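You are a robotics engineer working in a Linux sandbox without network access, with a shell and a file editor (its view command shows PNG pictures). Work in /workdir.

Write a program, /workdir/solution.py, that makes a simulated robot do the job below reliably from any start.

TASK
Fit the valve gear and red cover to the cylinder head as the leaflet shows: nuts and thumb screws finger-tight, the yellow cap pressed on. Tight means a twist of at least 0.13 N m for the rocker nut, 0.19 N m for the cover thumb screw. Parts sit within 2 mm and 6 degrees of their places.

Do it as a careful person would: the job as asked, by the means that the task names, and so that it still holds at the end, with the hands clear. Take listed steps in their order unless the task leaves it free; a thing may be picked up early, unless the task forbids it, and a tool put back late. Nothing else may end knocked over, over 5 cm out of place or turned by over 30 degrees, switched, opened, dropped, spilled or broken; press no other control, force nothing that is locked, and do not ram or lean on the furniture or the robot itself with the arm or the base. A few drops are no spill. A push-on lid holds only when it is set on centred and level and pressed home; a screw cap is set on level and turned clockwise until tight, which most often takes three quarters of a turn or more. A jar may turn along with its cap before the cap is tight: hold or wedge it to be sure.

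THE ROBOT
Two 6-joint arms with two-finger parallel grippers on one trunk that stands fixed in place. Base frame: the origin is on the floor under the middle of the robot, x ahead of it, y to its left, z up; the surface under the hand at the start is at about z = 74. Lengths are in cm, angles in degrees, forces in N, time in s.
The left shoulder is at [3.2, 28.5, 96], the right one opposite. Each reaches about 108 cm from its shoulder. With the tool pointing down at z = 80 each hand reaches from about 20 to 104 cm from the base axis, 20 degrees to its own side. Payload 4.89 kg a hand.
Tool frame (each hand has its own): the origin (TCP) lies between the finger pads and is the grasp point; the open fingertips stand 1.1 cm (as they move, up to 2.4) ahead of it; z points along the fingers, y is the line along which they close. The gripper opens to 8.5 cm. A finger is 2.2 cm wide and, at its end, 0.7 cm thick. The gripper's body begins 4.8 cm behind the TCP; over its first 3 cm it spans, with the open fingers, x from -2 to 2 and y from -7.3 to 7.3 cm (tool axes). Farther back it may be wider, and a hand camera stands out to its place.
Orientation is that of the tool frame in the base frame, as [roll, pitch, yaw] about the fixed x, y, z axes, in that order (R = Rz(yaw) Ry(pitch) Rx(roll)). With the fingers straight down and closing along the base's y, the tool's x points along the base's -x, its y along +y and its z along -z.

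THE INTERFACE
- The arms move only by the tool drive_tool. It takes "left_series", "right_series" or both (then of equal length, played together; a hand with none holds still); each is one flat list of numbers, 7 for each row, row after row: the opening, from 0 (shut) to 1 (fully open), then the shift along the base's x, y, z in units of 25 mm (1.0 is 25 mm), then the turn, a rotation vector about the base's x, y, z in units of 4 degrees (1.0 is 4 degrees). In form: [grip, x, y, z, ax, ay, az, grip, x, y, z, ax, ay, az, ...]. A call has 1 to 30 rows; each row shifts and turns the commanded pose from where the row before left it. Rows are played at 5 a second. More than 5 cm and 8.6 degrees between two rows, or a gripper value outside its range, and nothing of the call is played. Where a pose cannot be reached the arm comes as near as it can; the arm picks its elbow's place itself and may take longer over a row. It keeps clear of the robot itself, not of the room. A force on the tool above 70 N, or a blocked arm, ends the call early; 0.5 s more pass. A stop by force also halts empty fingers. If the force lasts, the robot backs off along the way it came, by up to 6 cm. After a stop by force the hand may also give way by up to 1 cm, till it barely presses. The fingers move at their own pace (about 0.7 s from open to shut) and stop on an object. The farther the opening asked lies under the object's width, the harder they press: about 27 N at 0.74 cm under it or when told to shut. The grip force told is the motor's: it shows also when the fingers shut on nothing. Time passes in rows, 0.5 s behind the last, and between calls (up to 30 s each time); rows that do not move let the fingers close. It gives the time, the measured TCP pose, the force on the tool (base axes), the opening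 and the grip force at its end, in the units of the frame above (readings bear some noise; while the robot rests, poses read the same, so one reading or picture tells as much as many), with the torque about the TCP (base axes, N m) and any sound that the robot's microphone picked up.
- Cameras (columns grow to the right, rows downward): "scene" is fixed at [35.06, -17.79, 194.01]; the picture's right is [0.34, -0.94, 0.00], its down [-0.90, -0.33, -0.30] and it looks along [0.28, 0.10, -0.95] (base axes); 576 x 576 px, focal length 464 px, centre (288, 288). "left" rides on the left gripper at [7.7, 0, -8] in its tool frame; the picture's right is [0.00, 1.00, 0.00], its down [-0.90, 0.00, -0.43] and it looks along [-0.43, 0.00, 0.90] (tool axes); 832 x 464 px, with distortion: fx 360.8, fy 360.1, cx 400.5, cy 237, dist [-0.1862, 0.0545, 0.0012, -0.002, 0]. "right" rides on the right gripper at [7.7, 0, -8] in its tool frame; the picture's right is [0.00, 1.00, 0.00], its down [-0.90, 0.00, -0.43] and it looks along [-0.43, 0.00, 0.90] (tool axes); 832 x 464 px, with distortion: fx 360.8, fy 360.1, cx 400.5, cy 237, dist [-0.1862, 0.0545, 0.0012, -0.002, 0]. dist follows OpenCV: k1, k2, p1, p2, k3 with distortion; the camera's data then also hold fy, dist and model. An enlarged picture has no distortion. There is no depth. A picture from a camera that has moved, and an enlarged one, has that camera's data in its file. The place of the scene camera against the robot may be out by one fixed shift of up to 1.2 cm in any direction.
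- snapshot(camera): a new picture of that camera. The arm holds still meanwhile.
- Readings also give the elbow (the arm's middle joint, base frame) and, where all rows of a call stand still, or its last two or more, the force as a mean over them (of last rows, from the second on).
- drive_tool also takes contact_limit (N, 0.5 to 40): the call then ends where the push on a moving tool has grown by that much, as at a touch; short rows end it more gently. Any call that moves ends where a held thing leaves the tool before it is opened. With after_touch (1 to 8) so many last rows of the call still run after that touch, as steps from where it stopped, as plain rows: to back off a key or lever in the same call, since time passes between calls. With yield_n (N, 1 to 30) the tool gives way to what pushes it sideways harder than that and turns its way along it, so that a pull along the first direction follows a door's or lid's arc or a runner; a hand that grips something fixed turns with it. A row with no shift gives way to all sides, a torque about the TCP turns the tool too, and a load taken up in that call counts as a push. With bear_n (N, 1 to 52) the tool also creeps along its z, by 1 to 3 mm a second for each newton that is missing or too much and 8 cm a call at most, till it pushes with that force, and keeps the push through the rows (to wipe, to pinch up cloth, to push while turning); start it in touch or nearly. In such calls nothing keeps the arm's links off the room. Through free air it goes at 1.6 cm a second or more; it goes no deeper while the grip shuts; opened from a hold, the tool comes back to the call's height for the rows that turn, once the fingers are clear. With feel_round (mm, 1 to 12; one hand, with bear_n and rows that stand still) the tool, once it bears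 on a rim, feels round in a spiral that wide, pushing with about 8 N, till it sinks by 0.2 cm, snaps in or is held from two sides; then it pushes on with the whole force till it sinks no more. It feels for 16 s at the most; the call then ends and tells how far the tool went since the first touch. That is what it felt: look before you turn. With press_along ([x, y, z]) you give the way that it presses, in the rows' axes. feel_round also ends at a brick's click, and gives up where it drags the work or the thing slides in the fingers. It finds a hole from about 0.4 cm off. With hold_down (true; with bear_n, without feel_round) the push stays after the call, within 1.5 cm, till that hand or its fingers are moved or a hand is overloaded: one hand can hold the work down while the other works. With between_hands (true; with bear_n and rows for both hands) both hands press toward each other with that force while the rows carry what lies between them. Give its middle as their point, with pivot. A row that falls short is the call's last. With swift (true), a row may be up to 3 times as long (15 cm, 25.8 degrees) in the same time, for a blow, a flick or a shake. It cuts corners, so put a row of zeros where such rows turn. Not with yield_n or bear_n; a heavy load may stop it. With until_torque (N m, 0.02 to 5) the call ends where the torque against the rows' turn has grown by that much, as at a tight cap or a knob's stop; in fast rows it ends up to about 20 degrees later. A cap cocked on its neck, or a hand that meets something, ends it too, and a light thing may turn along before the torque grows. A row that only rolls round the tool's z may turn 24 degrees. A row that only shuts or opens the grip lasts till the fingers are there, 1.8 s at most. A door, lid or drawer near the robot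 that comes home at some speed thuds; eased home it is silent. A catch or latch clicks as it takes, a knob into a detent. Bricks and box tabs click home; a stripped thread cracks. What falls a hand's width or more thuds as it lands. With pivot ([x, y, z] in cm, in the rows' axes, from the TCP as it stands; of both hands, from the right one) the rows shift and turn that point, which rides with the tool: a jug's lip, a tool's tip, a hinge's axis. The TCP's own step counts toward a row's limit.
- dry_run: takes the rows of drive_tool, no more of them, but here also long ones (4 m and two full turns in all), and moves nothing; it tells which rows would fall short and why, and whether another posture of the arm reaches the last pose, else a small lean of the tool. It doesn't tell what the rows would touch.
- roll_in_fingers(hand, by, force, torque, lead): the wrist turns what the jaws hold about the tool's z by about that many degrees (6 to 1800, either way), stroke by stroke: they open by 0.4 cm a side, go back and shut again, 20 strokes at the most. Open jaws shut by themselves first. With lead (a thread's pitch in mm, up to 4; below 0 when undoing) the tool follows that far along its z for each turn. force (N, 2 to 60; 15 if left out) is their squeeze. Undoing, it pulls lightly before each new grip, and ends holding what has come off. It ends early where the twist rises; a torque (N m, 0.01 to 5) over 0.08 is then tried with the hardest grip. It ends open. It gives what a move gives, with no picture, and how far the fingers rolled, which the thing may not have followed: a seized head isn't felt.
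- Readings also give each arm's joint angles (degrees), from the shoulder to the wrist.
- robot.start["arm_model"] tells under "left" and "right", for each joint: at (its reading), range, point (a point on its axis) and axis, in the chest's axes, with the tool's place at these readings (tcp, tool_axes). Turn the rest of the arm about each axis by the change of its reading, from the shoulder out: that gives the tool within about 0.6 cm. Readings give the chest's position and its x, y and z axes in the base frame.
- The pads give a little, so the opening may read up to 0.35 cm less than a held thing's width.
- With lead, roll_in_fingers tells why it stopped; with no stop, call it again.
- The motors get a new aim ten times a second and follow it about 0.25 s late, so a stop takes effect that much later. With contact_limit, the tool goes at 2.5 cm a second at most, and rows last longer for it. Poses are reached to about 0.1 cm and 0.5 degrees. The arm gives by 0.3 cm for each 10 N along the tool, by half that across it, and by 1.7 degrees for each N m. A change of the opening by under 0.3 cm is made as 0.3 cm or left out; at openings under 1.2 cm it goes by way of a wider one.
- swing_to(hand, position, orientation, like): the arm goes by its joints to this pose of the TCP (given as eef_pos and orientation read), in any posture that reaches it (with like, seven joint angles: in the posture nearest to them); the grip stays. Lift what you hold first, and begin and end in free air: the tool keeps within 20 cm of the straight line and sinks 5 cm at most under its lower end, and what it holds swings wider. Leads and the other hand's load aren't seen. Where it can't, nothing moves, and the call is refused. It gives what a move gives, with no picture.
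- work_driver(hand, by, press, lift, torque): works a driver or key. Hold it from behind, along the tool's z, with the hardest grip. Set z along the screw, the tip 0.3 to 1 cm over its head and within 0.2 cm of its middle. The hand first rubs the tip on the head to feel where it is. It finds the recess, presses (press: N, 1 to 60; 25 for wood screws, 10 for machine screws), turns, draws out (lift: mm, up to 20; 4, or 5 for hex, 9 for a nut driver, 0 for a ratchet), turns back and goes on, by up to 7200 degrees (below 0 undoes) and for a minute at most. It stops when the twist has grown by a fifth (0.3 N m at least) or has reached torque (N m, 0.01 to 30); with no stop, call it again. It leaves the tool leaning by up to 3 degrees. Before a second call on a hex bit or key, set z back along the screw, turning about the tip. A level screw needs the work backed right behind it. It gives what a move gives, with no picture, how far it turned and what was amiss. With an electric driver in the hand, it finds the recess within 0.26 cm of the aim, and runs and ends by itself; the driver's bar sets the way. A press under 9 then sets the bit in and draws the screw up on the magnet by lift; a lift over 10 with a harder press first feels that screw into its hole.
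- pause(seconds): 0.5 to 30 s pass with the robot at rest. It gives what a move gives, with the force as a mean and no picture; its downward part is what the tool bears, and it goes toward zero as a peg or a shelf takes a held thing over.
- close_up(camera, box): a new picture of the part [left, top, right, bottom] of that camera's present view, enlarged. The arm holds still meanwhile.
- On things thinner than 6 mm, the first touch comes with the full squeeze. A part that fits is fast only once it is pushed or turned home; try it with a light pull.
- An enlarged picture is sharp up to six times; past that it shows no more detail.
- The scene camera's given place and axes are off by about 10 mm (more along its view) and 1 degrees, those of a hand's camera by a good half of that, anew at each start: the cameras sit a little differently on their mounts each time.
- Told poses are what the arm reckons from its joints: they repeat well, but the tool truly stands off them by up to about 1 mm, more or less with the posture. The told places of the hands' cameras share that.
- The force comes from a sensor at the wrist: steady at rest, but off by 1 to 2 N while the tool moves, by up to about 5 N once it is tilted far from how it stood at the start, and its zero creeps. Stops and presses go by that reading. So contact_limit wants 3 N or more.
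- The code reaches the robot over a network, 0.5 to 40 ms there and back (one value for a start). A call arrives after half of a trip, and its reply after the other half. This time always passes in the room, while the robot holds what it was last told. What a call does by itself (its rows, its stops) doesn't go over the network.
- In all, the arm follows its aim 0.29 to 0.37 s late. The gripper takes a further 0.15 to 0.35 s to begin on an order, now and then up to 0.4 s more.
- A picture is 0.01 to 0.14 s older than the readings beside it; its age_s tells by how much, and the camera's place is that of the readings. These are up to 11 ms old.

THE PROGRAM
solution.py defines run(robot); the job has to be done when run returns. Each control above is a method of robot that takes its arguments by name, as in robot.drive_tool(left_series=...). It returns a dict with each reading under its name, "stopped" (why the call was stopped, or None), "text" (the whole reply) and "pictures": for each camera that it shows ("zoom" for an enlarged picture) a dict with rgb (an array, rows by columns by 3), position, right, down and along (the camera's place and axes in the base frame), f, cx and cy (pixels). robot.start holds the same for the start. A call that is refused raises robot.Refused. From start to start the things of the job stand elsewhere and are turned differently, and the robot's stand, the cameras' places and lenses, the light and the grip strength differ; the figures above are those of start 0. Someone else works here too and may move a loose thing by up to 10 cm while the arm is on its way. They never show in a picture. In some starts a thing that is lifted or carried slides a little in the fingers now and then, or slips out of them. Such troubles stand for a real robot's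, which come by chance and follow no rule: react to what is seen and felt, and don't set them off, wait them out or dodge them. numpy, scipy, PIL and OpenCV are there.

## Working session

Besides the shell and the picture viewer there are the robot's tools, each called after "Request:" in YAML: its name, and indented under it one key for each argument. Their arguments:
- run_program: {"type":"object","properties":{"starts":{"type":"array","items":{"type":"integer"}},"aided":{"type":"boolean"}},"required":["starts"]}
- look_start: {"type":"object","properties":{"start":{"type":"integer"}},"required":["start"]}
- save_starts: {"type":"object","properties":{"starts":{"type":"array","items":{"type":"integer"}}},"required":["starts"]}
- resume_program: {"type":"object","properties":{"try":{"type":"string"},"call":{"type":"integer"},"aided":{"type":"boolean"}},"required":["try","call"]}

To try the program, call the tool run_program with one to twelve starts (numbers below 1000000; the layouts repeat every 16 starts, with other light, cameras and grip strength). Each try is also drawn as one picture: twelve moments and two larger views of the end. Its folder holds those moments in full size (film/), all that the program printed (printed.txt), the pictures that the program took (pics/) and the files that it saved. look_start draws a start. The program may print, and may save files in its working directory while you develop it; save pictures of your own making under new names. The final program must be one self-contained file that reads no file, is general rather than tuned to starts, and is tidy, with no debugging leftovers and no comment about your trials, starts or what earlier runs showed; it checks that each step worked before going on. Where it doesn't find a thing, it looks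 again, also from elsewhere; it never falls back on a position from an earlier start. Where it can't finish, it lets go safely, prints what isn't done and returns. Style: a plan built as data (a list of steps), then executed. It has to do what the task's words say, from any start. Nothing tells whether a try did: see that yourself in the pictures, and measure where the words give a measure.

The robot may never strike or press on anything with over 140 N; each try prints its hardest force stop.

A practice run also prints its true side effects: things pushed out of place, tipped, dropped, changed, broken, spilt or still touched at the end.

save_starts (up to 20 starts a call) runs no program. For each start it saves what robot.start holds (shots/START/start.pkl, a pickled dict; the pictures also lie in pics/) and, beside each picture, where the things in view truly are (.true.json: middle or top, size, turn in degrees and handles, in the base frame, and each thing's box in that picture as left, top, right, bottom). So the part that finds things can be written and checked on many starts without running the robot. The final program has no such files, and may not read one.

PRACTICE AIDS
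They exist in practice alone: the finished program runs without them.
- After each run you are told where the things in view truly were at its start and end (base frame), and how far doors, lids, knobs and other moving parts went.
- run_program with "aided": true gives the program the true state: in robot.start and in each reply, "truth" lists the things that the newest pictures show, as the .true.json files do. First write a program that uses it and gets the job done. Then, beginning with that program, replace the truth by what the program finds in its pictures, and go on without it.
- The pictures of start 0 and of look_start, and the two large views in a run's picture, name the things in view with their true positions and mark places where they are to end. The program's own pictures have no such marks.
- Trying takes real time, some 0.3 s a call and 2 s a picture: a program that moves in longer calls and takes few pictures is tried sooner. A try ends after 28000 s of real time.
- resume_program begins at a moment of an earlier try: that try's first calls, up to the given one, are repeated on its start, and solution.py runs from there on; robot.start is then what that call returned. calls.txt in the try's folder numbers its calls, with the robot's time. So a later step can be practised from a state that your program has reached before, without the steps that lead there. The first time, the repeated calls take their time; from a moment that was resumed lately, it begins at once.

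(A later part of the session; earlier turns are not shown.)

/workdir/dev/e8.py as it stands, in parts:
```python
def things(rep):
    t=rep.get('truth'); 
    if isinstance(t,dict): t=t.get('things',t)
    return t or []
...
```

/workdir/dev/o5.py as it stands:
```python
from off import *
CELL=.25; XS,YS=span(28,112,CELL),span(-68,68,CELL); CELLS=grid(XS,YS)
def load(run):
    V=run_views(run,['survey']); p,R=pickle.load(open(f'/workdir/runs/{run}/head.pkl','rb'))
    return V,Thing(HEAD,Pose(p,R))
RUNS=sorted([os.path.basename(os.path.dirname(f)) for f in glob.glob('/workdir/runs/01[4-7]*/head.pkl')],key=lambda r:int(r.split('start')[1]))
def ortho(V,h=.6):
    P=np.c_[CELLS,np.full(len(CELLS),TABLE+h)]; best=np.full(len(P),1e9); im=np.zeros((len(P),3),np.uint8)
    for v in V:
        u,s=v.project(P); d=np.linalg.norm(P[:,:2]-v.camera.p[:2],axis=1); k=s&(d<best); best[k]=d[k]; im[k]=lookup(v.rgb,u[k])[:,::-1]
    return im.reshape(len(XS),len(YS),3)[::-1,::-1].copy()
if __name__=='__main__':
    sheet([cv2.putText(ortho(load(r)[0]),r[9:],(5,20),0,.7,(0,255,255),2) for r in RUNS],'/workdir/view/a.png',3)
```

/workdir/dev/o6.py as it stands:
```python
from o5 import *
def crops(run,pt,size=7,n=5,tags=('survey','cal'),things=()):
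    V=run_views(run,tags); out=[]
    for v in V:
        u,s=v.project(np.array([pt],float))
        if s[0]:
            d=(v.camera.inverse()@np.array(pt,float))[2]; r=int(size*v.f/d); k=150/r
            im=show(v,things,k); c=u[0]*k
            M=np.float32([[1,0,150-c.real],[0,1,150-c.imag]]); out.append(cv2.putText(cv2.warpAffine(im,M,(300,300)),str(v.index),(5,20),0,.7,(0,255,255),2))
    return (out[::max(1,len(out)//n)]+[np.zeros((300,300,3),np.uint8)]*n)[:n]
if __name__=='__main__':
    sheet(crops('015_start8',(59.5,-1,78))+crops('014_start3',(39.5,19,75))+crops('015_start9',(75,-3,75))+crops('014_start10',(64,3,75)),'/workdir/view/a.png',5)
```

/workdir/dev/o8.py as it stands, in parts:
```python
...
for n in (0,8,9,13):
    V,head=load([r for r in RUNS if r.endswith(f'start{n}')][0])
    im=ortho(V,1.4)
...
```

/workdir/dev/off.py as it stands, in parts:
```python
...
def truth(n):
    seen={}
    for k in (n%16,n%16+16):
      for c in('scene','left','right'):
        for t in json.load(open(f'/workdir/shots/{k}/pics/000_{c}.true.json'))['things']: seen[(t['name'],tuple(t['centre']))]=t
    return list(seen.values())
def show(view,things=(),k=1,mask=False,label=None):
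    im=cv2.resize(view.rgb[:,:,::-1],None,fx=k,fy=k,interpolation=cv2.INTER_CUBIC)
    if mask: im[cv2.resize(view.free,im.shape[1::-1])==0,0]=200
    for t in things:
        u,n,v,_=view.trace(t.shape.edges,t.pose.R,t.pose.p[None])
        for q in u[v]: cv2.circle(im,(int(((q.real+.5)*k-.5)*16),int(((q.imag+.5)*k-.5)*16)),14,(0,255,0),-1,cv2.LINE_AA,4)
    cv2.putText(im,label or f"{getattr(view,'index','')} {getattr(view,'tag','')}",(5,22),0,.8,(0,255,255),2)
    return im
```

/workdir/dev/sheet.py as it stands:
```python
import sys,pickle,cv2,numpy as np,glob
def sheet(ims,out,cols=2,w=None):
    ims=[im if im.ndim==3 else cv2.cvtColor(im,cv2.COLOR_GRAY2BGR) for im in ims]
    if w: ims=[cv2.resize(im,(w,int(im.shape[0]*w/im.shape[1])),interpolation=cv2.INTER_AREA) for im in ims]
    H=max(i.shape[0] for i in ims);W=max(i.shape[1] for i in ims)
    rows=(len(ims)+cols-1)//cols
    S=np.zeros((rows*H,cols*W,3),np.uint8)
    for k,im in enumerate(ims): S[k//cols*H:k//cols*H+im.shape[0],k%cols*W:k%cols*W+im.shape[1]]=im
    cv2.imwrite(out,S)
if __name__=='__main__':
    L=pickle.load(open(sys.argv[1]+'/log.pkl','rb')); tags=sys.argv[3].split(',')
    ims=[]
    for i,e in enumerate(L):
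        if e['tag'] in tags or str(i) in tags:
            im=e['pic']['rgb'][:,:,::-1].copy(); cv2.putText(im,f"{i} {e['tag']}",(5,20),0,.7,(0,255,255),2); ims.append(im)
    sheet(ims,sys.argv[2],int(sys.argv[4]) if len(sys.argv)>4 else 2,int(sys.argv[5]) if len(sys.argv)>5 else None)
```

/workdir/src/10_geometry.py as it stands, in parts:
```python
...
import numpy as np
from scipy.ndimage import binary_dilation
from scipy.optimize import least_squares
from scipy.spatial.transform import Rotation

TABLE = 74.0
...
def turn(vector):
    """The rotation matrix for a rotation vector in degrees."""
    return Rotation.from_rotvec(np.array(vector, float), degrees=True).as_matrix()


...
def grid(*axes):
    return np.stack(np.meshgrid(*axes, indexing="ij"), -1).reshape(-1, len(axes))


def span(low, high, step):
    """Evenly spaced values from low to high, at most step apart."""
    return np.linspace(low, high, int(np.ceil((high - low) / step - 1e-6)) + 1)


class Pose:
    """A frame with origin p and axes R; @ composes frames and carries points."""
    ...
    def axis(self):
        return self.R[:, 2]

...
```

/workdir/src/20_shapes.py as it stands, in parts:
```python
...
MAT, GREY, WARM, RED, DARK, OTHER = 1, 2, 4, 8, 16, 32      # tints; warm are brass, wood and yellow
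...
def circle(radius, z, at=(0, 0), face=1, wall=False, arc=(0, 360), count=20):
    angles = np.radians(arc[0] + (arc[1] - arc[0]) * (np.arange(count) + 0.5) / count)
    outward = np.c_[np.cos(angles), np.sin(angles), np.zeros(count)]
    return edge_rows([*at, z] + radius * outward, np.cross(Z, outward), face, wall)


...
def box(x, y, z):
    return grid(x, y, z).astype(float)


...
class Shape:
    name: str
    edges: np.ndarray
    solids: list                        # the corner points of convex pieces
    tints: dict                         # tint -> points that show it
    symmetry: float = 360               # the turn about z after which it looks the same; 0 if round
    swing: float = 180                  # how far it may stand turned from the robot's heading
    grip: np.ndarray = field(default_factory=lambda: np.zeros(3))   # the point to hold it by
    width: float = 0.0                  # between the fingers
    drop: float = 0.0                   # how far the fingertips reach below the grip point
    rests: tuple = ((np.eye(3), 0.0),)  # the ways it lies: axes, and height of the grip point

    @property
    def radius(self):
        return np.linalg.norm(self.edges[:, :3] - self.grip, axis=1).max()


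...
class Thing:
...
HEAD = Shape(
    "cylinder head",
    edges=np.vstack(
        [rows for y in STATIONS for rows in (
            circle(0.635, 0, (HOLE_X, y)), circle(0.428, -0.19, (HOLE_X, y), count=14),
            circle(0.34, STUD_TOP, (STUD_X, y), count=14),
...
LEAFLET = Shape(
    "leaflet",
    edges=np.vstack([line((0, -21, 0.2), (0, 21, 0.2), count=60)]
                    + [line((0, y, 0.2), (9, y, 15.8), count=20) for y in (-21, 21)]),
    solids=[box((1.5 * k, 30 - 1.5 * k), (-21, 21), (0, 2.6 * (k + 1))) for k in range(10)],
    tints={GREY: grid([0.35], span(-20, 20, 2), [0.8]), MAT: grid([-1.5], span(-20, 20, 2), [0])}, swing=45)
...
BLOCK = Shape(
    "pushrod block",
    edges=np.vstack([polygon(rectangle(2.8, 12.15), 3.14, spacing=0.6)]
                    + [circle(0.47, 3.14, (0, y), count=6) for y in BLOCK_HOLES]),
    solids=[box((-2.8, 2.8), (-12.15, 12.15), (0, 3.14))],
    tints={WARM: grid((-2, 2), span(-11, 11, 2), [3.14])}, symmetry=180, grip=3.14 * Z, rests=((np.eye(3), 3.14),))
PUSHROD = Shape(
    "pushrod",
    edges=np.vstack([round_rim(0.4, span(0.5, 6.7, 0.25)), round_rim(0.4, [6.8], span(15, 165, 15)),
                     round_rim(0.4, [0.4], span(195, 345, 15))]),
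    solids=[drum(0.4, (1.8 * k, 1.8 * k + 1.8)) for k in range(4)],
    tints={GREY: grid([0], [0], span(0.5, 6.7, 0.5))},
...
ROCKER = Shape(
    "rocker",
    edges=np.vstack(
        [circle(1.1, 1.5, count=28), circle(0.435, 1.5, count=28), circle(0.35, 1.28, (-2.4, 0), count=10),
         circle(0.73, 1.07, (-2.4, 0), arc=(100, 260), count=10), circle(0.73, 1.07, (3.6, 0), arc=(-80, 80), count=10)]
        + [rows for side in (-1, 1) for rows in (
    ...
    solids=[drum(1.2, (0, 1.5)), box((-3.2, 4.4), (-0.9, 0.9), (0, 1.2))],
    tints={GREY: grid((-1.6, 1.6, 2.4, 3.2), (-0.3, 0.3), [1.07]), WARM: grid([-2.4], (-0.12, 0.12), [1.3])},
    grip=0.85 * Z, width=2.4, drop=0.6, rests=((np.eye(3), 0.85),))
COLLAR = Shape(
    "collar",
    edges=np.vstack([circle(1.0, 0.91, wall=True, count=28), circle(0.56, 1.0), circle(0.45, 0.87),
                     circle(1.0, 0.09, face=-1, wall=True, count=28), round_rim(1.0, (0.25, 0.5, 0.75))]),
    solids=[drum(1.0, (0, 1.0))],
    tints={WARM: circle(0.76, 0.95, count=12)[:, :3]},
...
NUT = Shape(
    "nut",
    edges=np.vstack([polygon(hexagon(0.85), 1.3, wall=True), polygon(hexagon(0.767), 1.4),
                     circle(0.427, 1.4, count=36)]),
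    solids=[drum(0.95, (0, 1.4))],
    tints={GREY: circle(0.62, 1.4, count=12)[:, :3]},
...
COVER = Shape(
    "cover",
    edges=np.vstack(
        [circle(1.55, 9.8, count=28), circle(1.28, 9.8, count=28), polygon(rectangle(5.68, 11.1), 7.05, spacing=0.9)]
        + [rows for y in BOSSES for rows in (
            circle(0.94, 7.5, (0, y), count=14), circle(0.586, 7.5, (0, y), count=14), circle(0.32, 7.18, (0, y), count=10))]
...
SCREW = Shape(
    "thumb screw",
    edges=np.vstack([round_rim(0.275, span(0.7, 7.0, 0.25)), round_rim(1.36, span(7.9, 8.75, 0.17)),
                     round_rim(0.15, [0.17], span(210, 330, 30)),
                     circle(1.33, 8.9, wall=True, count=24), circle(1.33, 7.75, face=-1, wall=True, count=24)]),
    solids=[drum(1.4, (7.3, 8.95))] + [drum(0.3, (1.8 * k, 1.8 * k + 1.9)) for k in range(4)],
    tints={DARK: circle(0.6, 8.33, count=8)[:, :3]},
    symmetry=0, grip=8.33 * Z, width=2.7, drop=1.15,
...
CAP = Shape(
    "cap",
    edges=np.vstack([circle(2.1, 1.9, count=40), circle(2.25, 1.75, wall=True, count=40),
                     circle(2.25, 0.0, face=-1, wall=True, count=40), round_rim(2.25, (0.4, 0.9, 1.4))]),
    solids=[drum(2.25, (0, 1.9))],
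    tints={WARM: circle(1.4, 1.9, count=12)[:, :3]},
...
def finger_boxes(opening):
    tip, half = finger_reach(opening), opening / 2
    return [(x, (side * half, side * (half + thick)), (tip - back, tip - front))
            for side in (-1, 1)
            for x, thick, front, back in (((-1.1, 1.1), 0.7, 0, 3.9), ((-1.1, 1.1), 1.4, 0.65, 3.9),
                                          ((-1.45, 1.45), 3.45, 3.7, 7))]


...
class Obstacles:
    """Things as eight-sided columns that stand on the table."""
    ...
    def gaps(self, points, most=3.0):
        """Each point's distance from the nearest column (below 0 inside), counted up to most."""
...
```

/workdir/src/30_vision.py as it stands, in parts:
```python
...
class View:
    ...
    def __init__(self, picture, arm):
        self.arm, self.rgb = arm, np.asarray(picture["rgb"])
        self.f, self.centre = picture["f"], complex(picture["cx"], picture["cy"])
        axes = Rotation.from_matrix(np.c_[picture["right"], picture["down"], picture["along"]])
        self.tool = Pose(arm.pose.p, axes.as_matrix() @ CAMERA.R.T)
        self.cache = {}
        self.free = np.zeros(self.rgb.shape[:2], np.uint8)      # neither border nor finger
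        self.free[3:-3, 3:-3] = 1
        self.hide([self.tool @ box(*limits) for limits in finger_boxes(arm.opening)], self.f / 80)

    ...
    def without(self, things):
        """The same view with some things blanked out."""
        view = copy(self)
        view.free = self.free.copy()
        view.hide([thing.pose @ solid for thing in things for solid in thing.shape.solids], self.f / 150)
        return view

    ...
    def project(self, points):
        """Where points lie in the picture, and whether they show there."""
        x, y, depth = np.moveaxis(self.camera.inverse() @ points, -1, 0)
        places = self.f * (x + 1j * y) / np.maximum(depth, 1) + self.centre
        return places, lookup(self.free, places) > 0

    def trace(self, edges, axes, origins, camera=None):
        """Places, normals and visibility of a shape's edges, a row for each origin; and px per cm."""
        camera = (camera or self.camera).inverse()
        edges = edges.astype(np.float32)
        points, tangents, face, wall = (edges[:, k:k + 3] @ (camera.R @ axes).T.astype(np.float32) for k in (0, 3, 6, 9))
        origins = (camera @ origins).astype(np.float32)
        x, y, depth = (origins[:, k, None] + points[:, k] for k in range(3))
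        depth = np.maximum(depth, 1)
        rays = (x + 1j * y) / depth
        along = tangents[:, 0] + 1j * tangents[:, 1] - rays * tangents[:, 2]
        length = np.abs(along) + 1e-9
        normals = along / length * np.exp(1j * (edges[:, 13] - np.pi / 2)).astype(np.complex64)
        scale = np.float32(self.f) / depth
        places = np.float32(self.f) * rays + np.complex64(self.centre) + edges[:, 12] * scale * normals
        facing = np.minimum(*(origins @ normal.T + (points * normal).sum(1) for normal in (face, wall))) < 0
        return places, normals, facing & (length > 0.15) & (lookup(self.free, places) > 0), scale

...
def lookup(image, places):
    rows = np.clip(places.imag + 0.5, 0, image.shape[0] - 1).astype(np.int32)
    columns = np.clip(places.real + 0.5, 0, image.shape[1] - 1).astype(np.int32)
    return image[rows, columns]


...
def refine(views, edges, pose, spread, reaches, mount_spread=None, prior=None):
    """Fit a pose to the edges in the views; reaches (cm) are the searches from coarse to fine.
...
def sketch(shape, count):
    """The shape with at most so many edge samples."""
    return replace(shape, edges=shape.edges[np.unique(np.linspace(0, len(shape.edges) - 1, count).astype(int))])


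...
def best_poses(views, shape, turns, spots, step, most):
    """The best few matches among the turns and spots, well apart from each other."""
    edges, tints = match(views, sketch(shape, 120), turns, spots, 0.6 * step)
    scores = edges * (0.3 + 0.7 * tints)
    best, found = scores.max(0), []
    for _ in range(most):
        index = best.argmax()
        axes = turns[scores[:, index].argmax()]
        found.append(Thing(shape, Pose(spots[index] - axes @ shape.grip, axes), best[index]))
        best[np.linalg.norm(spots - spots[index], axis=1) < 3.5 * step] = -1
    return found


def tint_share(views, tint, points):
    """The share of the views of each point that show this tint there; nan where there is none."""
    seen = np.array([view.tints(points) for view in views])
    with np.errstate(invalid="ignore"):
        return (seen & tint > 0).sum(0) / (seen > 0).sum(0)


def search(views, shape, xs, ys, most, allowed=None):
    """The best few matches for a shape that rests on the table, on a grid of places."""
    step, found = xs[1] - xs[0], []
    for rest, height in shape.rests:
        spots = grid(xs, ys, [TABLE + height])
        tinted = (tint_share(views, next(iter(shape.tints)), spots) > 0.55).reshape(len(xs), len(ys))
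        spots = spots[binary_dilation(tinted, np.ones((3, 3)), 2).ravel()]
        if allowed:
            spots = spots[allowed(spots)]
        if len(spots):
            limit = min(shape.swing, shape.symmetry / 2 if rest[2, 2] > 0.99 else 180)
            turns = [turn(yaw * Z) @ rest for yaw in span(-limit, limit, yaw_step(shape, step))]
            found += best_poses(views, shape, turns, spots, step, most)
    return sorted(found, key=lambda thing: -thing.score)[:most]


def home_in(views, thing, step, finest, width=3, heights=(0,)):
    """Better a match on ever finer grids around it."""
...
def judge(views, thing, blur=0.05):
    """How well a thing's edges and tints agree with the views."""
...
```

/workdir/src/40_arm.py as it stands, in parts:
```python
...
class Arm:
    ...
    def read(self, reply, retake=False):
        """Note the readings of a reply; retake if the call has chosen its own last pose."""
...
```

View /workdir/view/a.png

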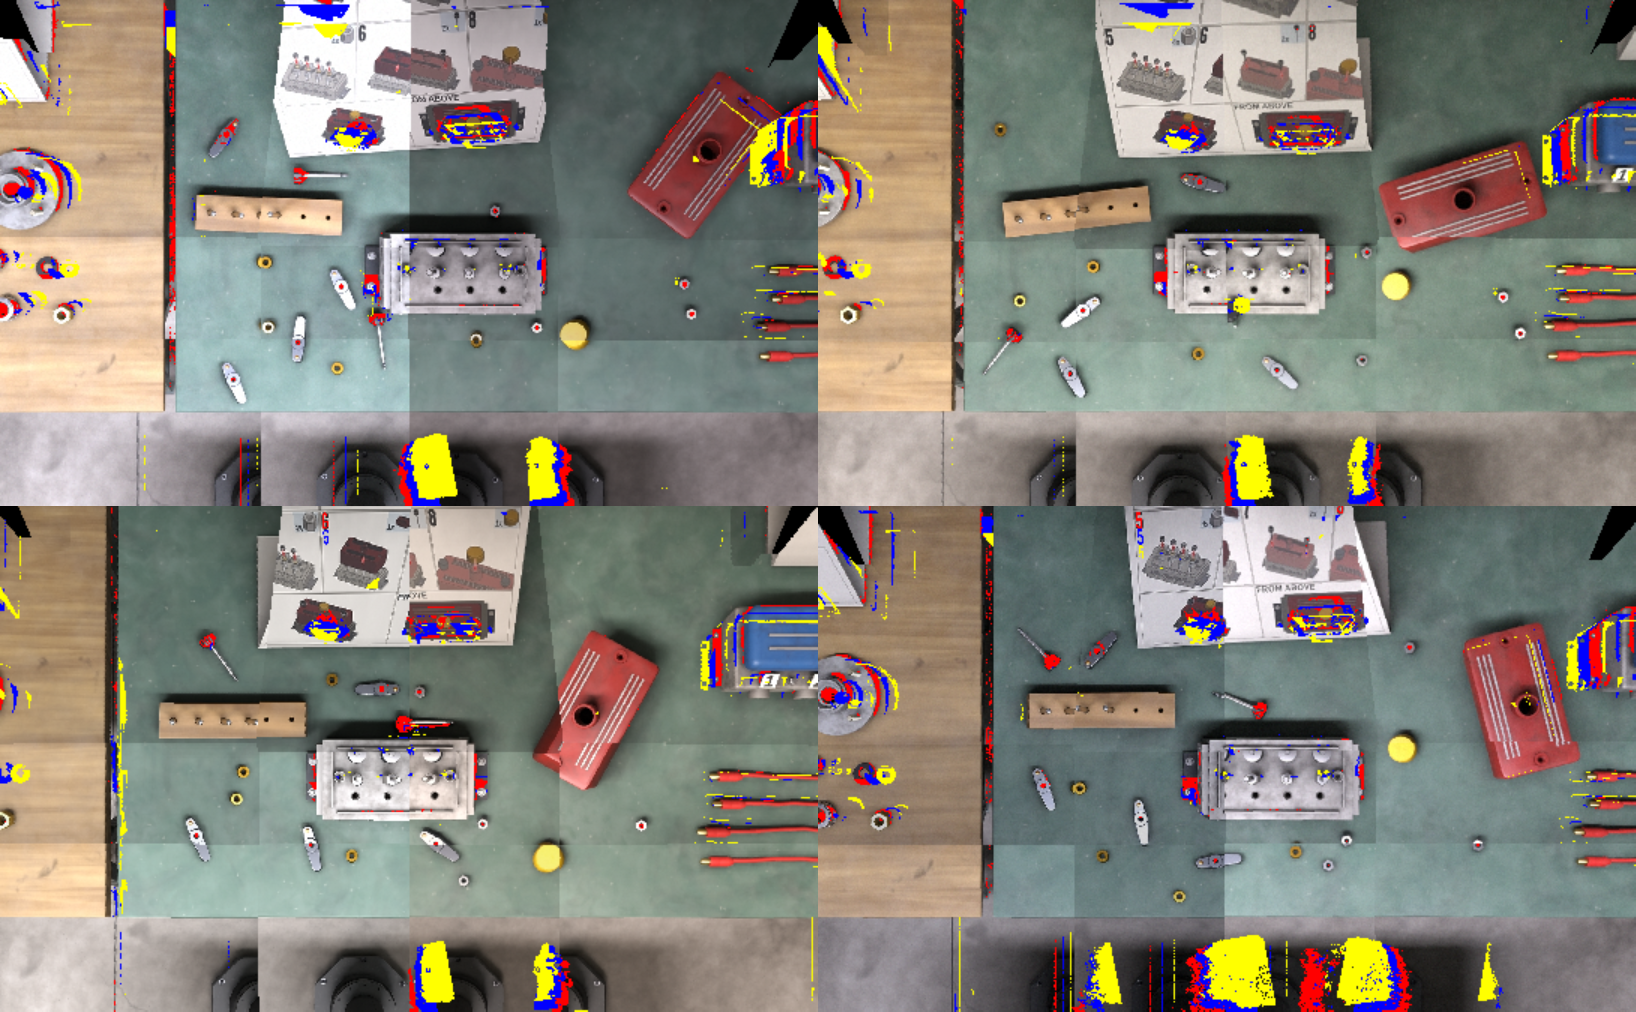

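```bash
cd /workdir; python - <<'E'
p='src/30_vision.py'; s=open(p).read()
s=s.replace('''        tinted = (tint_share(views, next(iter(shape.tints)), spots) > 0.55).reshape(len(xs), len(ys))
        spots = spots[binary_dilation(tinted, np.ones((3, 3)), 2).ravel()]
''','''        shares = np.nan_to_num(tint_share(views, tint, spots)).reshape(len(xs), len(ys))
        spots = spots[gaussian_filter(shares, max(2, 0.5 / step) if tint != DARK else 0.5 / step).ravel() > (0.5 if tint == DARK else 0.27)]
''').replace("step, found = xs[1] - xs[0], []","step, tint, found = xs[1] - xs[0], next(iter(shape.tints)), []")
s=s.replace("sketch(shape, 120)","sketch(shape, 90)")
open(p,'w').write(s)
p='src/10_geometry.py'; s=open(p).read()
s=s.replace("import binary_dilation","import gaussian_filter").replace("from scipy.spatial.transform","from scipy.spatial import ConvexHull\nfrom scipy.spatial.transform")
open(p,'w').write(s)
p='src/20_shapes.py'; s=open(p).read()
s=s.replace(", (-0.3, 0.3), [1.07]), WARM: grid([-2.4], (-0.12, 0.12), [1.3])}",", (-0.3, 0.3), [1.07])}")
open(p,'w').write(s)
E
cat > src/50_bench.py <<'E'
# ---------------------------------------------------------------- what stands on the bench

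AREA = ((28, 115), (-70, 70))
STOCK = {LEAFLET: 1, COVER: 1, BLOCK: 1, CAP: 1, ROCKER: 4, SCREW: 2, COLLAR: 4, NUT: 4}


def blobs(mask, width):
    """The outlines (x, y) of those patches of a 1 cm map of the area that are at least so wide."""
    opened = cv2.morphologyEx(mask.reshape(1 + np.ptp(AREA, axis=1)).astype(np.uint8), cv2.MORPH_OPEN, np.ones((width, width)))
    outlines = cv2.findContours(opened, cv2.RETR_EXTERNAL, cv2.CHAIN_APPROX_SIMPLE)[0]
    return [outline[:, 0, ::-1] + np.min(AREA, 1) for outline in sorted(outlines, key=cv2.contourArea)]


def settle(views, thing, step):
    """Fit a rough match closely, and score it."""
    thing = home_in(views, thing, step, 0.07)
    spread = (0.3, 0.3, 0.1, 0, 0, 5) if thing.pose.axis[2] > 0.99 else (0.3, 0.3, 0.5, 8, 8, 8)
    thing.pose = refine(views, thing.shape.edges, thing.pose, spread, (0.25, 0.15, 0.1))
    edges, tints = judge(views, thing, 0.1)
    return replace(thing, score=edges * min(1, 0.5 + tints))


class Bench:
    """What is known of the bench: its outline, and the things on it."""

    def __init__(self):
        self.head = None
        self.things = []
        self.outline = None

    def obstacles(self, *without):
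        return Obstacles([thing for thing in self.things if thing not in without])

    def inside(self, points):
        """How far points lie within the outline of the mat."""
        return -(points[:, :2] @ self.outline[:, :2].T + self.outline[:, 2]).max(1)

    def find(self, views, shape, count, area=AREA):
        """The best few things of a shape on the mat that are not yet known."""
        step, obstacles, found = np.clip(shape.radius / 14, 0.25, 0.9), self.obstacles(), []
        if shape not in (LEAFLET, COVER, SCREW):
            views = [view.without(self.things) for view in views]
        guesses = search(views, shape, *(span(*ends, step) for ends in area), 2 * count + 3,
                         lambda spots: (self.inside(spots) > -1) & (obstacles.gaps(spots) > 0))
        for thing in sorted((settle(views, guess, step / 2) for guess in guesses), key=lambda thing: -thing.score):
            if all(np.linalg.norm(thing.point - other.point) > max(1.5, shape.width) for other in found):
                found.append(thing)
        return found

    def add_clutter(self, views, width, height):
        """Note whatever else covers the mat as boxes of some height."""
        cells = grid(*(span(*ends, 1) for ends in AREA), [TABLE])
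        covered = tint_share([view.without(self.things) for view in views], MAT, cells) < 0.3
        for outline in blobs(covered & (self.inside(cells) > 1) & (self.obstacles().gaps(cells) > 1), width):
            centre, size, yaw = cv2.minAreaRect(outline.astype(np.float32))
            solid = box(*((-side / 2 - 0.5, side / 2 + 0.5) for side in size), (0, height))
            self.things.append(Thing(Shape("clutter", None, [solid], {}), Pose((*centre, TABLE), turn(yaw * Z))))

    def take_stock(self, views):
        cells = grid(*(span(*ends, 1) for ends in AREA), [TABLE])
        self.outline = ConvexHull(blobs(tint_share(views, MAT, cells) > 0.5, 5)[-1]).equations
        for shape, count in STOCK.items():
            t0=time.time()
            found=self.find(views, shape, count)
            self.things += found[:count]
            print(shape.name[-6:], *[f"{t.score*100:.0f}" for t in found[:count]], [round(t.score*100) for t in found[count:count+1]], f"{time.time()-t0:.0f}s", end=' | ')
            if shape is BLOCK:
                self.add_clutter(views, 5, 14)
        self.add_clutter(views, 1, 2)


E
cat > dev/o7.py <<'E'
from o5 import *
for run in RUNS:
    n=int(run.split('start')[1])
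    if sys.argv[1:] and str(n) not in sys.argv[1:]: continue
    V,head=load(run); B=Bench(); B.things=[head]; print(n,end=' '); B.take_stock(V); things=B.things
    err=[(round(min(np.linalg.norm((u.pose@(.6*X if u.shape is ROCKER else 0*X))[:2]-t['centre'][:2]) for u in things),2),t['name'],t['centre']) for t in truth(n) if t['name']!='pushrod']
    print('err',max(err) if max(err)[0]>.25 else max(err)[0],flush=True)
    pickle.dump(([(t.shape.name,t.pose.p,t.pose.R,t.shape.solids) for t in things],B.outline),open(f'/workdir/view/things{n}.pkl','wb'))
E
cd dev; export OMP_NUM_THREADS=1 OPENBLAS_NUM_THREADS=1; (timeout 550 python o7.py 0 1 2 3 4 5 7 > /tmp/a.txt 2>&1 &  timeout 550 python o7.py 8 9 10 12 13 14 15 > /tmp/b.txt 2>&1; wait); cat /tmp/a.txt /tmp/b.txt
```

```text
0 eaflet 98 [67] 5s | cover 88 [27] 1s |  block 85 [48] 1s | cap 93 [] 1s | rocker 86 83 81 35 [32] 5s |  screw 45 43 [43] 7s | collar 89 86 84 84 [33] 1s | nut 83 81 80 79 [28] 2s | err (np.float64(14.94), 'rocker arm', [89.3, 30.7, 74.7])
1 eaflet 93 [70] 8s | cover 88 [] 2s |  block 81 [51] 1s | cap 90 [] 0s | rocker 82 80 80 69 [32] 9s |  screw 44 41 [39] 7s | collar 81 80 77 77 [33] 1s | nut 83 79 78 75 [33] 1s | err 0.22
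2 eaflet 97 [68] 8s | cover 87 [36] 2s |  block 85 [51] 1s | cap 93 [] 1s | rocker 78 76 73 67 [33] 7s |  screw 47 40 [30] 7s | collar 87 85 85 84 [28] 1s | nut 85 83 81 76 [43] 2s | err 0.13
3 eaflet 98 [72] 12s | cover 91 [28] 1s |  block 82 [52] 1s | cap 95 [] 0s | rocker 88 86 81 72 [36] 7s |  screw 41 33 [30] 10s | collar 89 87 85 85 [27] 1s | nut 89 85 85 85 [32] 1s | err 0.1
4 eaflet 98 [68] 9s | cover 88 [] 2s |  block 80 [59] 1s | cap 91 [] 1s | rocker 86 85 81 79 [42] 6s |  screw 60 51 [44] 7s | collar 88 87 85 84 [19] 1s | nut 85 83 81 79 [42] 1s | err 0.09
5 eaflet 93 [79] 8s | cover 83 [] 2s |  block 64 [45] 1s | cap 83 [] 1s | rocker 86 85 70 68 [51] 7s |  screw 57 38 [36] 8s | collar 87 76 71 29 [29] 1s | nut 86 82 71 70 [60] 2s | err 0.17
7 eaflet 98 [68] 9s | cover 89 [] 1s |  block 82 [64] 2s | cap 93 [] 1s | rocker 85 80 78 75 [39] 8s |  screw 61 41 [39] 10s | collar 87 86 82 81 [28] 1s | nut 88 88 82 81 [55] 2s | err 0.15
8 eaflet 99 [70] 8s | cover 87 [46] 1s |  block 86 [61] 1s | cap 91 [] 1s | rocker 84 84 82 78 [39] 8s |  screw 39 38 [38] 8s | collar 88 88 85 80 [27] 1s | nut 85 84 80 77 [27] 2s | err 0.12
9 eaflet 95 [60] 8s | cover 90 [43] 2s |  block 83 [59] 1s | cap 86 [] 1s | rocker 80 78 74 71 [46] 9s |  screw 60 59 [39] 8s | collar 86 80 79 78 [29] 1s | nut 81 75 74 67 [21] 1s | err 0.12
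10 eaflet 98 [66] 6s | cover 86 [] 1s |  block 84 [53] 1s | cap 93 [] 1s | rocker 87 81 72 65 [48] 9s |  screw 63 40 [37] 8s | collar 87 85 84 80 [29] 1s | nut 89 83 80 80 [25] 2s | err 0.11
12 eaflet 98 [69] 6s | cover 88 [28] 2s |  block 85 [55] 1s | cap 92 [] 1s | rocker 87 83 80 75 [28] 10s |  screw 68 43 [41] 6s | collar 86 86 86 85 [36] 1s | nut 86 85 83 83 [41] 2s | err 0.1
13 eaflet 94 [60] 5s | cover 86 [25] 1s |  block 79 [55] 1s | cap 92 [] 0s | rocker 84 80 77 62 [37] 5s |  screw 49 41 [38] 5s | collar 83 82 77 73 [28] 1s | nut 80 80 78 76 [30] 2s | err 0.14
14 eaflet 98 [66] 8s | cover 86 [] 1s |  block 87 [53] 1s | cap 87 [] 1s | rocker 82 81 76 72 [39] 8s |  screw 60 41 [36] 10s | collar 88 88 86 85 [26] 1s | nut 87 87 83 83 [26] 2s | err 0.17
15 eaflet 98 [60] 9s | cover 83 [31] 2s |  block 80 [60] 1s | cap 91 [] 1s | rocker 84 81 77 76 [41] 10s |  screw 55 44 [39] 10s | collar 83 82 77 73 [29] 1s | nut 85 82 80 79 [48] 2s | err 0.15
```

```bash
cd /workdir/dev; cat > o9.py <<'E'
from o6 import *
SH={s.name:s for s in (HEAD,LEAFLET,BLOCK,PUSHROD,ROCKER,COLLAR,NUT,COVER,SCREW,CAP)}
def things(n): return [Thing(SH.get(a) or Shape(a,None,so,{}),Pose(p,R)) for a,p,R,so in pickle.load(open(f'/workdir/view/things{n}.pkl','rb'))[0]]
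def rn(n): return [r for r in RUNS if r.endswith(f'start{n}')][0]
if __name__=='__main__':
    ims=[]
    for r in RUNS:
        n=int(r.split('start')[1]); im=ortho(load(r)[0],1.)
        px=lambda P:np.c_[(YS[-1]-P[:,1])/CELL,(XS[-1]-P[:,0])/CELL].round().astype(np.int32)
        for t in things(n):
            col=(0,0,255) if t.shape is SCREW else (255,0,255) if t.shape.name=='clutter' else (255,255,0)
            if t.shape not in (HEAD,COVER,BLOCK):
                for so in t.shape.solids[:1 if t.shape is LEAFLET else 9]: cv2.polylines(im,[cv2.convexHull(px(t.pose@so))],True,col,1)
        eq=pickle.load(open(f'/workdir/view/things{n}.pkl','rb'))[1]; d=(CELLS@eq[:,:2].T+eq[:,2]).max(1).reshape(len(XS),len(YS))[::-1,::-1]; im[abs(d)<.15]=(0,255,0)
        ims.append(cv2.putText(im,str(n),(5,20),0,.7,(0,255,255),2))
    sheet(ims,'/workdir/view/a.png',3)
E
python o9.py
```

```text
(no output)
```

View /workdir/view/a.png

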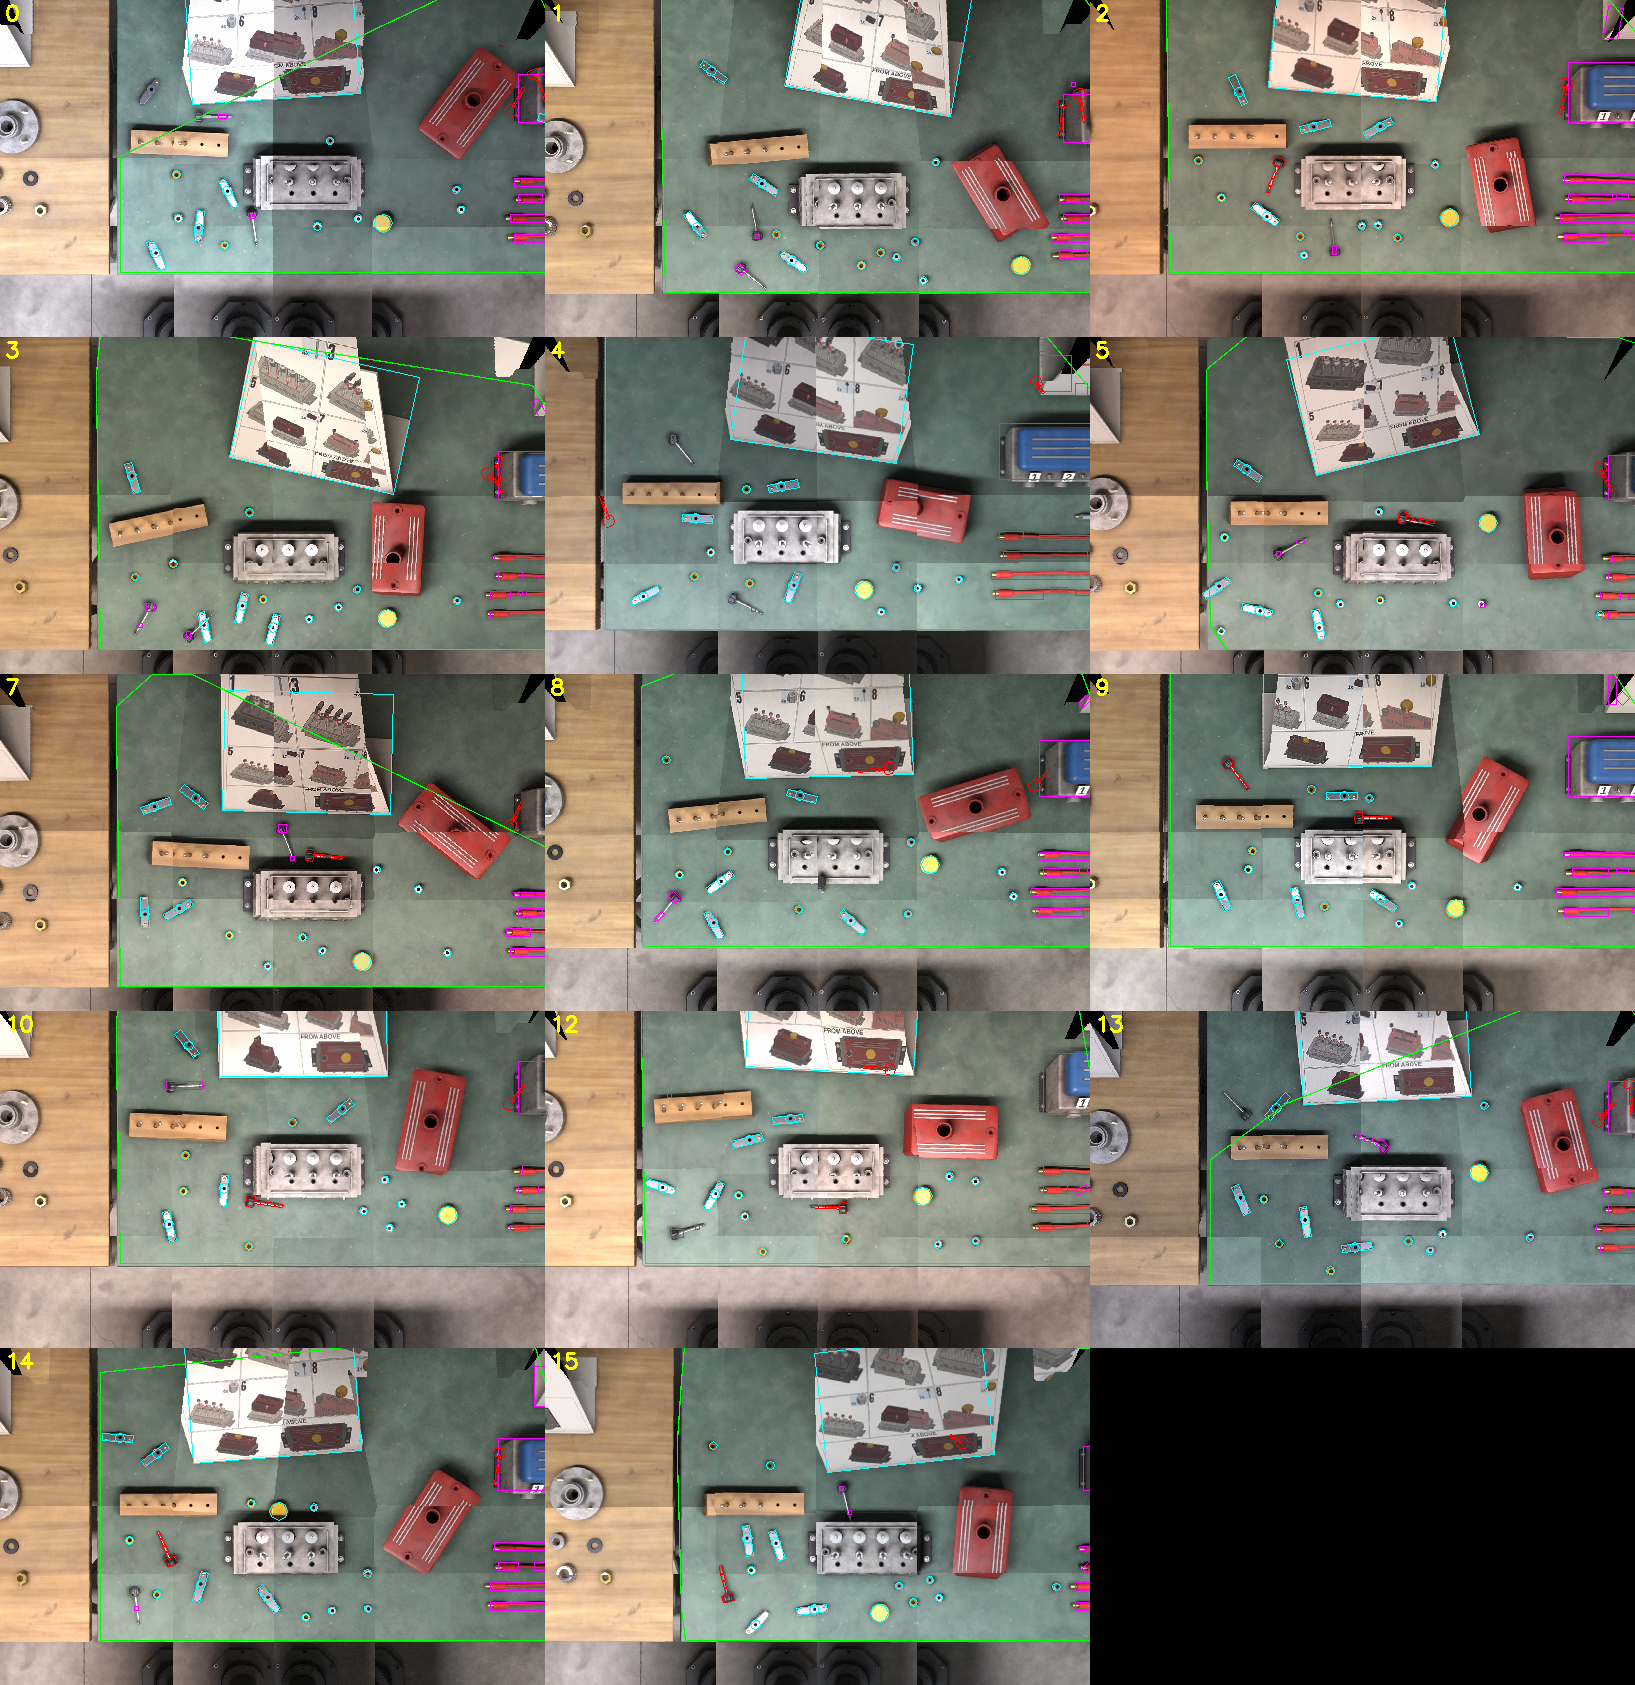

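```bash
cd /workdir; python - <<'E'
p='src/30_vision.py'; s=open(p).read()
a=s.index("        self.free = np.zeros(self.rgb"); b=s.index("    @property\n    def camera")
s=s[:a]+'''        self.floor = np.full(self.rgb.shape[:2], 255, np.uint8)     # only what is higher shows at a pixel
        self.floor[3:-3, 3:-3] = 0
        for limits in finger_boxes(arm.opening):
            self.hide(self.tool @ box(*limits), 255, self.f / 80)

    def hide(self, corners, height, border):
        places, _ = self.project(corners)
        hull = cv2.convexHull(np.c_[places.real, places.imag].round().astype(np.int32))
        cover = cv2.fillConvexPoly(np.zeros_like(self.floor), hull, height)
        self.floor = np.maximum(self.floor, cv2.polylines(cover, [hull], True, height, max(1, round(border))))

    def without(self, things):
        """The same view, less some things and what lies under them."""
        view = copy(self)
        for corners in (thing.pose @ solid for thing in things for solid in thing.shape.solids):
            view.hide(corners, int(corners[:, 2].max() + 1), self.f / 150)
        return view

'''+s[b:]
s=s.replace("return places, lookup(self.free, places) > 0","return places, lookup(self.floor, places) < points[..., 2]")
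s=s.replace("        origins = (camera @ origins).astype(np.float32)\n","        heights = np.add.outer(origins[:, 2], edges[:, :3] @ axes[2], dtype=np.float32)\n        origins = (camera @ origins).astype(np.float32)\n")
s=s.replace("(lookup(self.free, places) > 0), scale","(lookup(self.floor, places) < heights), scale")
s=s.replace("    return sorted(found, key=lambda thing: -thing.score)[:most]\n",'''    return distinct(found)[:most]


def distinct(things):
    """The things, best first, less those that share their place with a better one."""
    kept = []
    for thing in sorted(things, key=lambda thing: -thing.score):
        if all(np.linalg.norm(thing.point - other.point) > 0.6 * max(2.5, thing.shape.width) for other in kept):
            kept.append(thing)
    return kept
''')
s=s.replace('''        shares = np.nan_to_num(tint_share(views, tint, spots)).reshape(len(xs), len(ys))
        spots = spots[gaussian_filter(shares, max(2, 0.5 / step) if tint != DARK else 0.5 / step).ravel() > (0.5 if tint == DARK else 0.27)]
''','''        shares = np.nan_to_num(tint_share(views, tint, spots)).reshape(len(xs), len(ys))
        spots = spots[gaussian_filter(shares, 1.8).ravel() > 0.27]
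''')
open(p,'w').write(s)
p='src/20_shapes.py'; s=open(p).read()
s=s.replace("tints={DARK: circle(0.6, 8.33, count=8)[:, :3]},","tints={DARK: circle(0.6, 8.33, count=8)[:, :3], MAT: grid([0], (-1, 1), span(-0.5, 5.5, 1))},")
open(p,'w').write(s)
p='src/50_bench.py'; s=open(p).read()
s=s.replace('''        step, obstacles, found = np.clip(shape.radius / 14, 0.25, 0.9), self.obstacles(), []
        if shape not in (LEAFLET, COVER, SCREW):
            views = [view.without(self.things) for view in views]
''','''        step, obstacles = np.clip(shape.radius / 20, 0.25, 0.9), self.obstacles()
        views = [view.without(self.things) for view in views]
''')
a=s.index("        for thing in sorted((settle"); b=s.index("    def add_clutter")
s=s[:a]+"        return distinct([settle(views, guess, step / 2) for guess in guesses])\n\n"+s[b:]
s=s.replace("edges * min(1, 0.5 + tints))","edges * min(1, 1.4 * tints))")
s=s.replace("self.outline = ConvexHull(blobs(tint_share(views, MAT, cells) > 0.5, 5)[-1]).equations","mat = np.vstack(blobs(tint_share(views, MAT, cells) > 0.5, 7)).astype(np.float32)\n        self.outline = ConvexHull(cv2.boxPoints(cv2.minAreaRect(mat))).equations")
s=s.replace("for outline in sorted(outlines, key=cv2.contourArea)]","for outline in outlines]")
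open(p,'w').write(s)
p='dev/off.py'; s=open(p).read()
s=s.replace("cv2.resize(view.free,im.shape[1::-1])==0","cv2.resize(view.floor,im.shape[1::-1])>0")
open(p,'w').write(s)
E
cd dev; export OMP_NUM_THREADS=1 OPENBLAS_NUM_THREADS=1; (timeout 550 python o7.py 0 1 2 3 4 5 7 > /tmp/a.txt 2>&1 &  timeout 550 python o7.py 8 9 10 12 13 14 15 > /tmp/b.txt 2>&1; wait); cat /tmp/a.txt /tmp/b.txt
```

```text
0 eaflet 98 [67] 9s | cover 88 [50] 3s |  block 75 [47] 3s | cap 93 [] 1s | rocker 86 82 81 74 [35] 13s |  screw 67 61 [32] 34s | collar 89 78 67 61 [23] 1s | nut 83 81 80 79 [32] 2s | err 0.16
1 eaflet 93 [70] 7s | cover 88 [33] 3s |  block 80 [52] 4s | cap 90 [] 0s | rocker 82 80 80 67 [0] 13s |  screw 59 49 [28] 42s | collar 77 75 67 57 [23] 1s | nut 83 79 78 75 [45] 1s | err 0.2
2 eaflet 97 [68] 7s | cover 87 [35] 3s |  block 85 [49] 2s | cap 92 [] 1s | rocker 78 76 73 68 [33] 13s |  screw 58 50 [35] 29s | collar 87 85 60 59 [20] 1s | nut 85 83 77 76 [37] 1s | err 0.13
3 eaflet 98 [72] 9s | cover 91 [51] 3s |  block 53 [30] 4s | cap 95 [] 1s | rocker 88 86 81 72 [54] 10s |  screw 61 61 [58] 49s | collar 87 85 77 62 [21] 1s | nut 89 85 85 85 [45] 2s | err 0.1
4 eaflet 98 [68] 11s | cover 88 [39] 4s |  block 52 [38] 2s | cap 91 [] 1s | rocker 86 85 81 79 [38] 15s |  screw 57 46 [45] 47s | collar 85 70 62 61 [12] 1s | nut 85 83 81 79 [42] 2s | err 0.1
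5 eaflet 93 [73] 13s | cover 83 [47] 4s |  block 37 [21] 4s | cap 83 [] 1s | rocker 86 85 70 68 [51] 16s |  screw 55 47 [33] 64s | collar 87 67 58 24 [19] 1s | nut 86 82 71 70 [60] 2s | err 0.17
8 eaflet 99 [70] 7s | cover 87 [51] 3s |  block 86 [51] 3s | cap 91 [] 1s | rocker 84 84 82 79 [40] 15s |  screw 55 40 [39] 35s | collar 88 88 80 79 [19] 1s | nut 85 84 80 77 [27] 2s | err 0.12
9 eaflet 95 [60] 9s | cover 90 [43] 2s |  block 80 [47] 3s | cap 86 [] 1s | rocker 80 77 74 72 [36] 11s |  screw 64 63 [63] 36s | collar 86 80 78 65 [21] 1s | nut 81 75 74 67 [21] 1s | err 0.12
10 eaflet 98 [66] 4s | cover 86 [41] 3s |  block 84 [44] 3s | cap 93 [] 1s | rocker 87 81 72 65 [56] 15s |  screw 60 58 [55] 43s | collar 86 84 80 66 [25] 1s | nut 89 83 80 80 [25] 2s | err 0.11
12 eaflet 98 [69] 5s | cover 88 [47] 3s |  block 85 [55] 3s | cap 91 [] 1s | rocker 87 83 80 75 [30] 17s |  screw 64 58 [44] 47s | collar 86 75 60 60 [27] 1s | nut 86 85 83 83 [39] 2s | err 0.1
13 eaflet 94 [59] 9s | cover 86 [55] 2s |  block 73 [38] 2s | cap 92 [] 1s | rocker 84 80 77 61 [38] 16s |  screw 57 51 [38] 40s | collar 73 72 61 58 [23] 1s | nut 80 80 78 76 [18] 2s | err 0.14
14 eaflet 98 [66] 10s | cover 86 [47] 3s |  block 66 [40] 3s | cap 87 [] 1s | rocker 82 81 76 72 [44] 15s |  screw 59 45 [32] 52s | collar 88 88 85 72 [21] 1s | nut 87 87 83 83 [24] 2s | err 0.16
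15 eaflet 98 [60] 9s | cover 83 [42] 3s |  block 66 [46] 3s | cap 91 [] 1s | rocker 84 81 77 76 [38] 16s |  screw 55 43 [41] 48s | collar 77 77 73 72 [22] 1s | nut 85 82 80 79 [48] 2s | err 0.15
```

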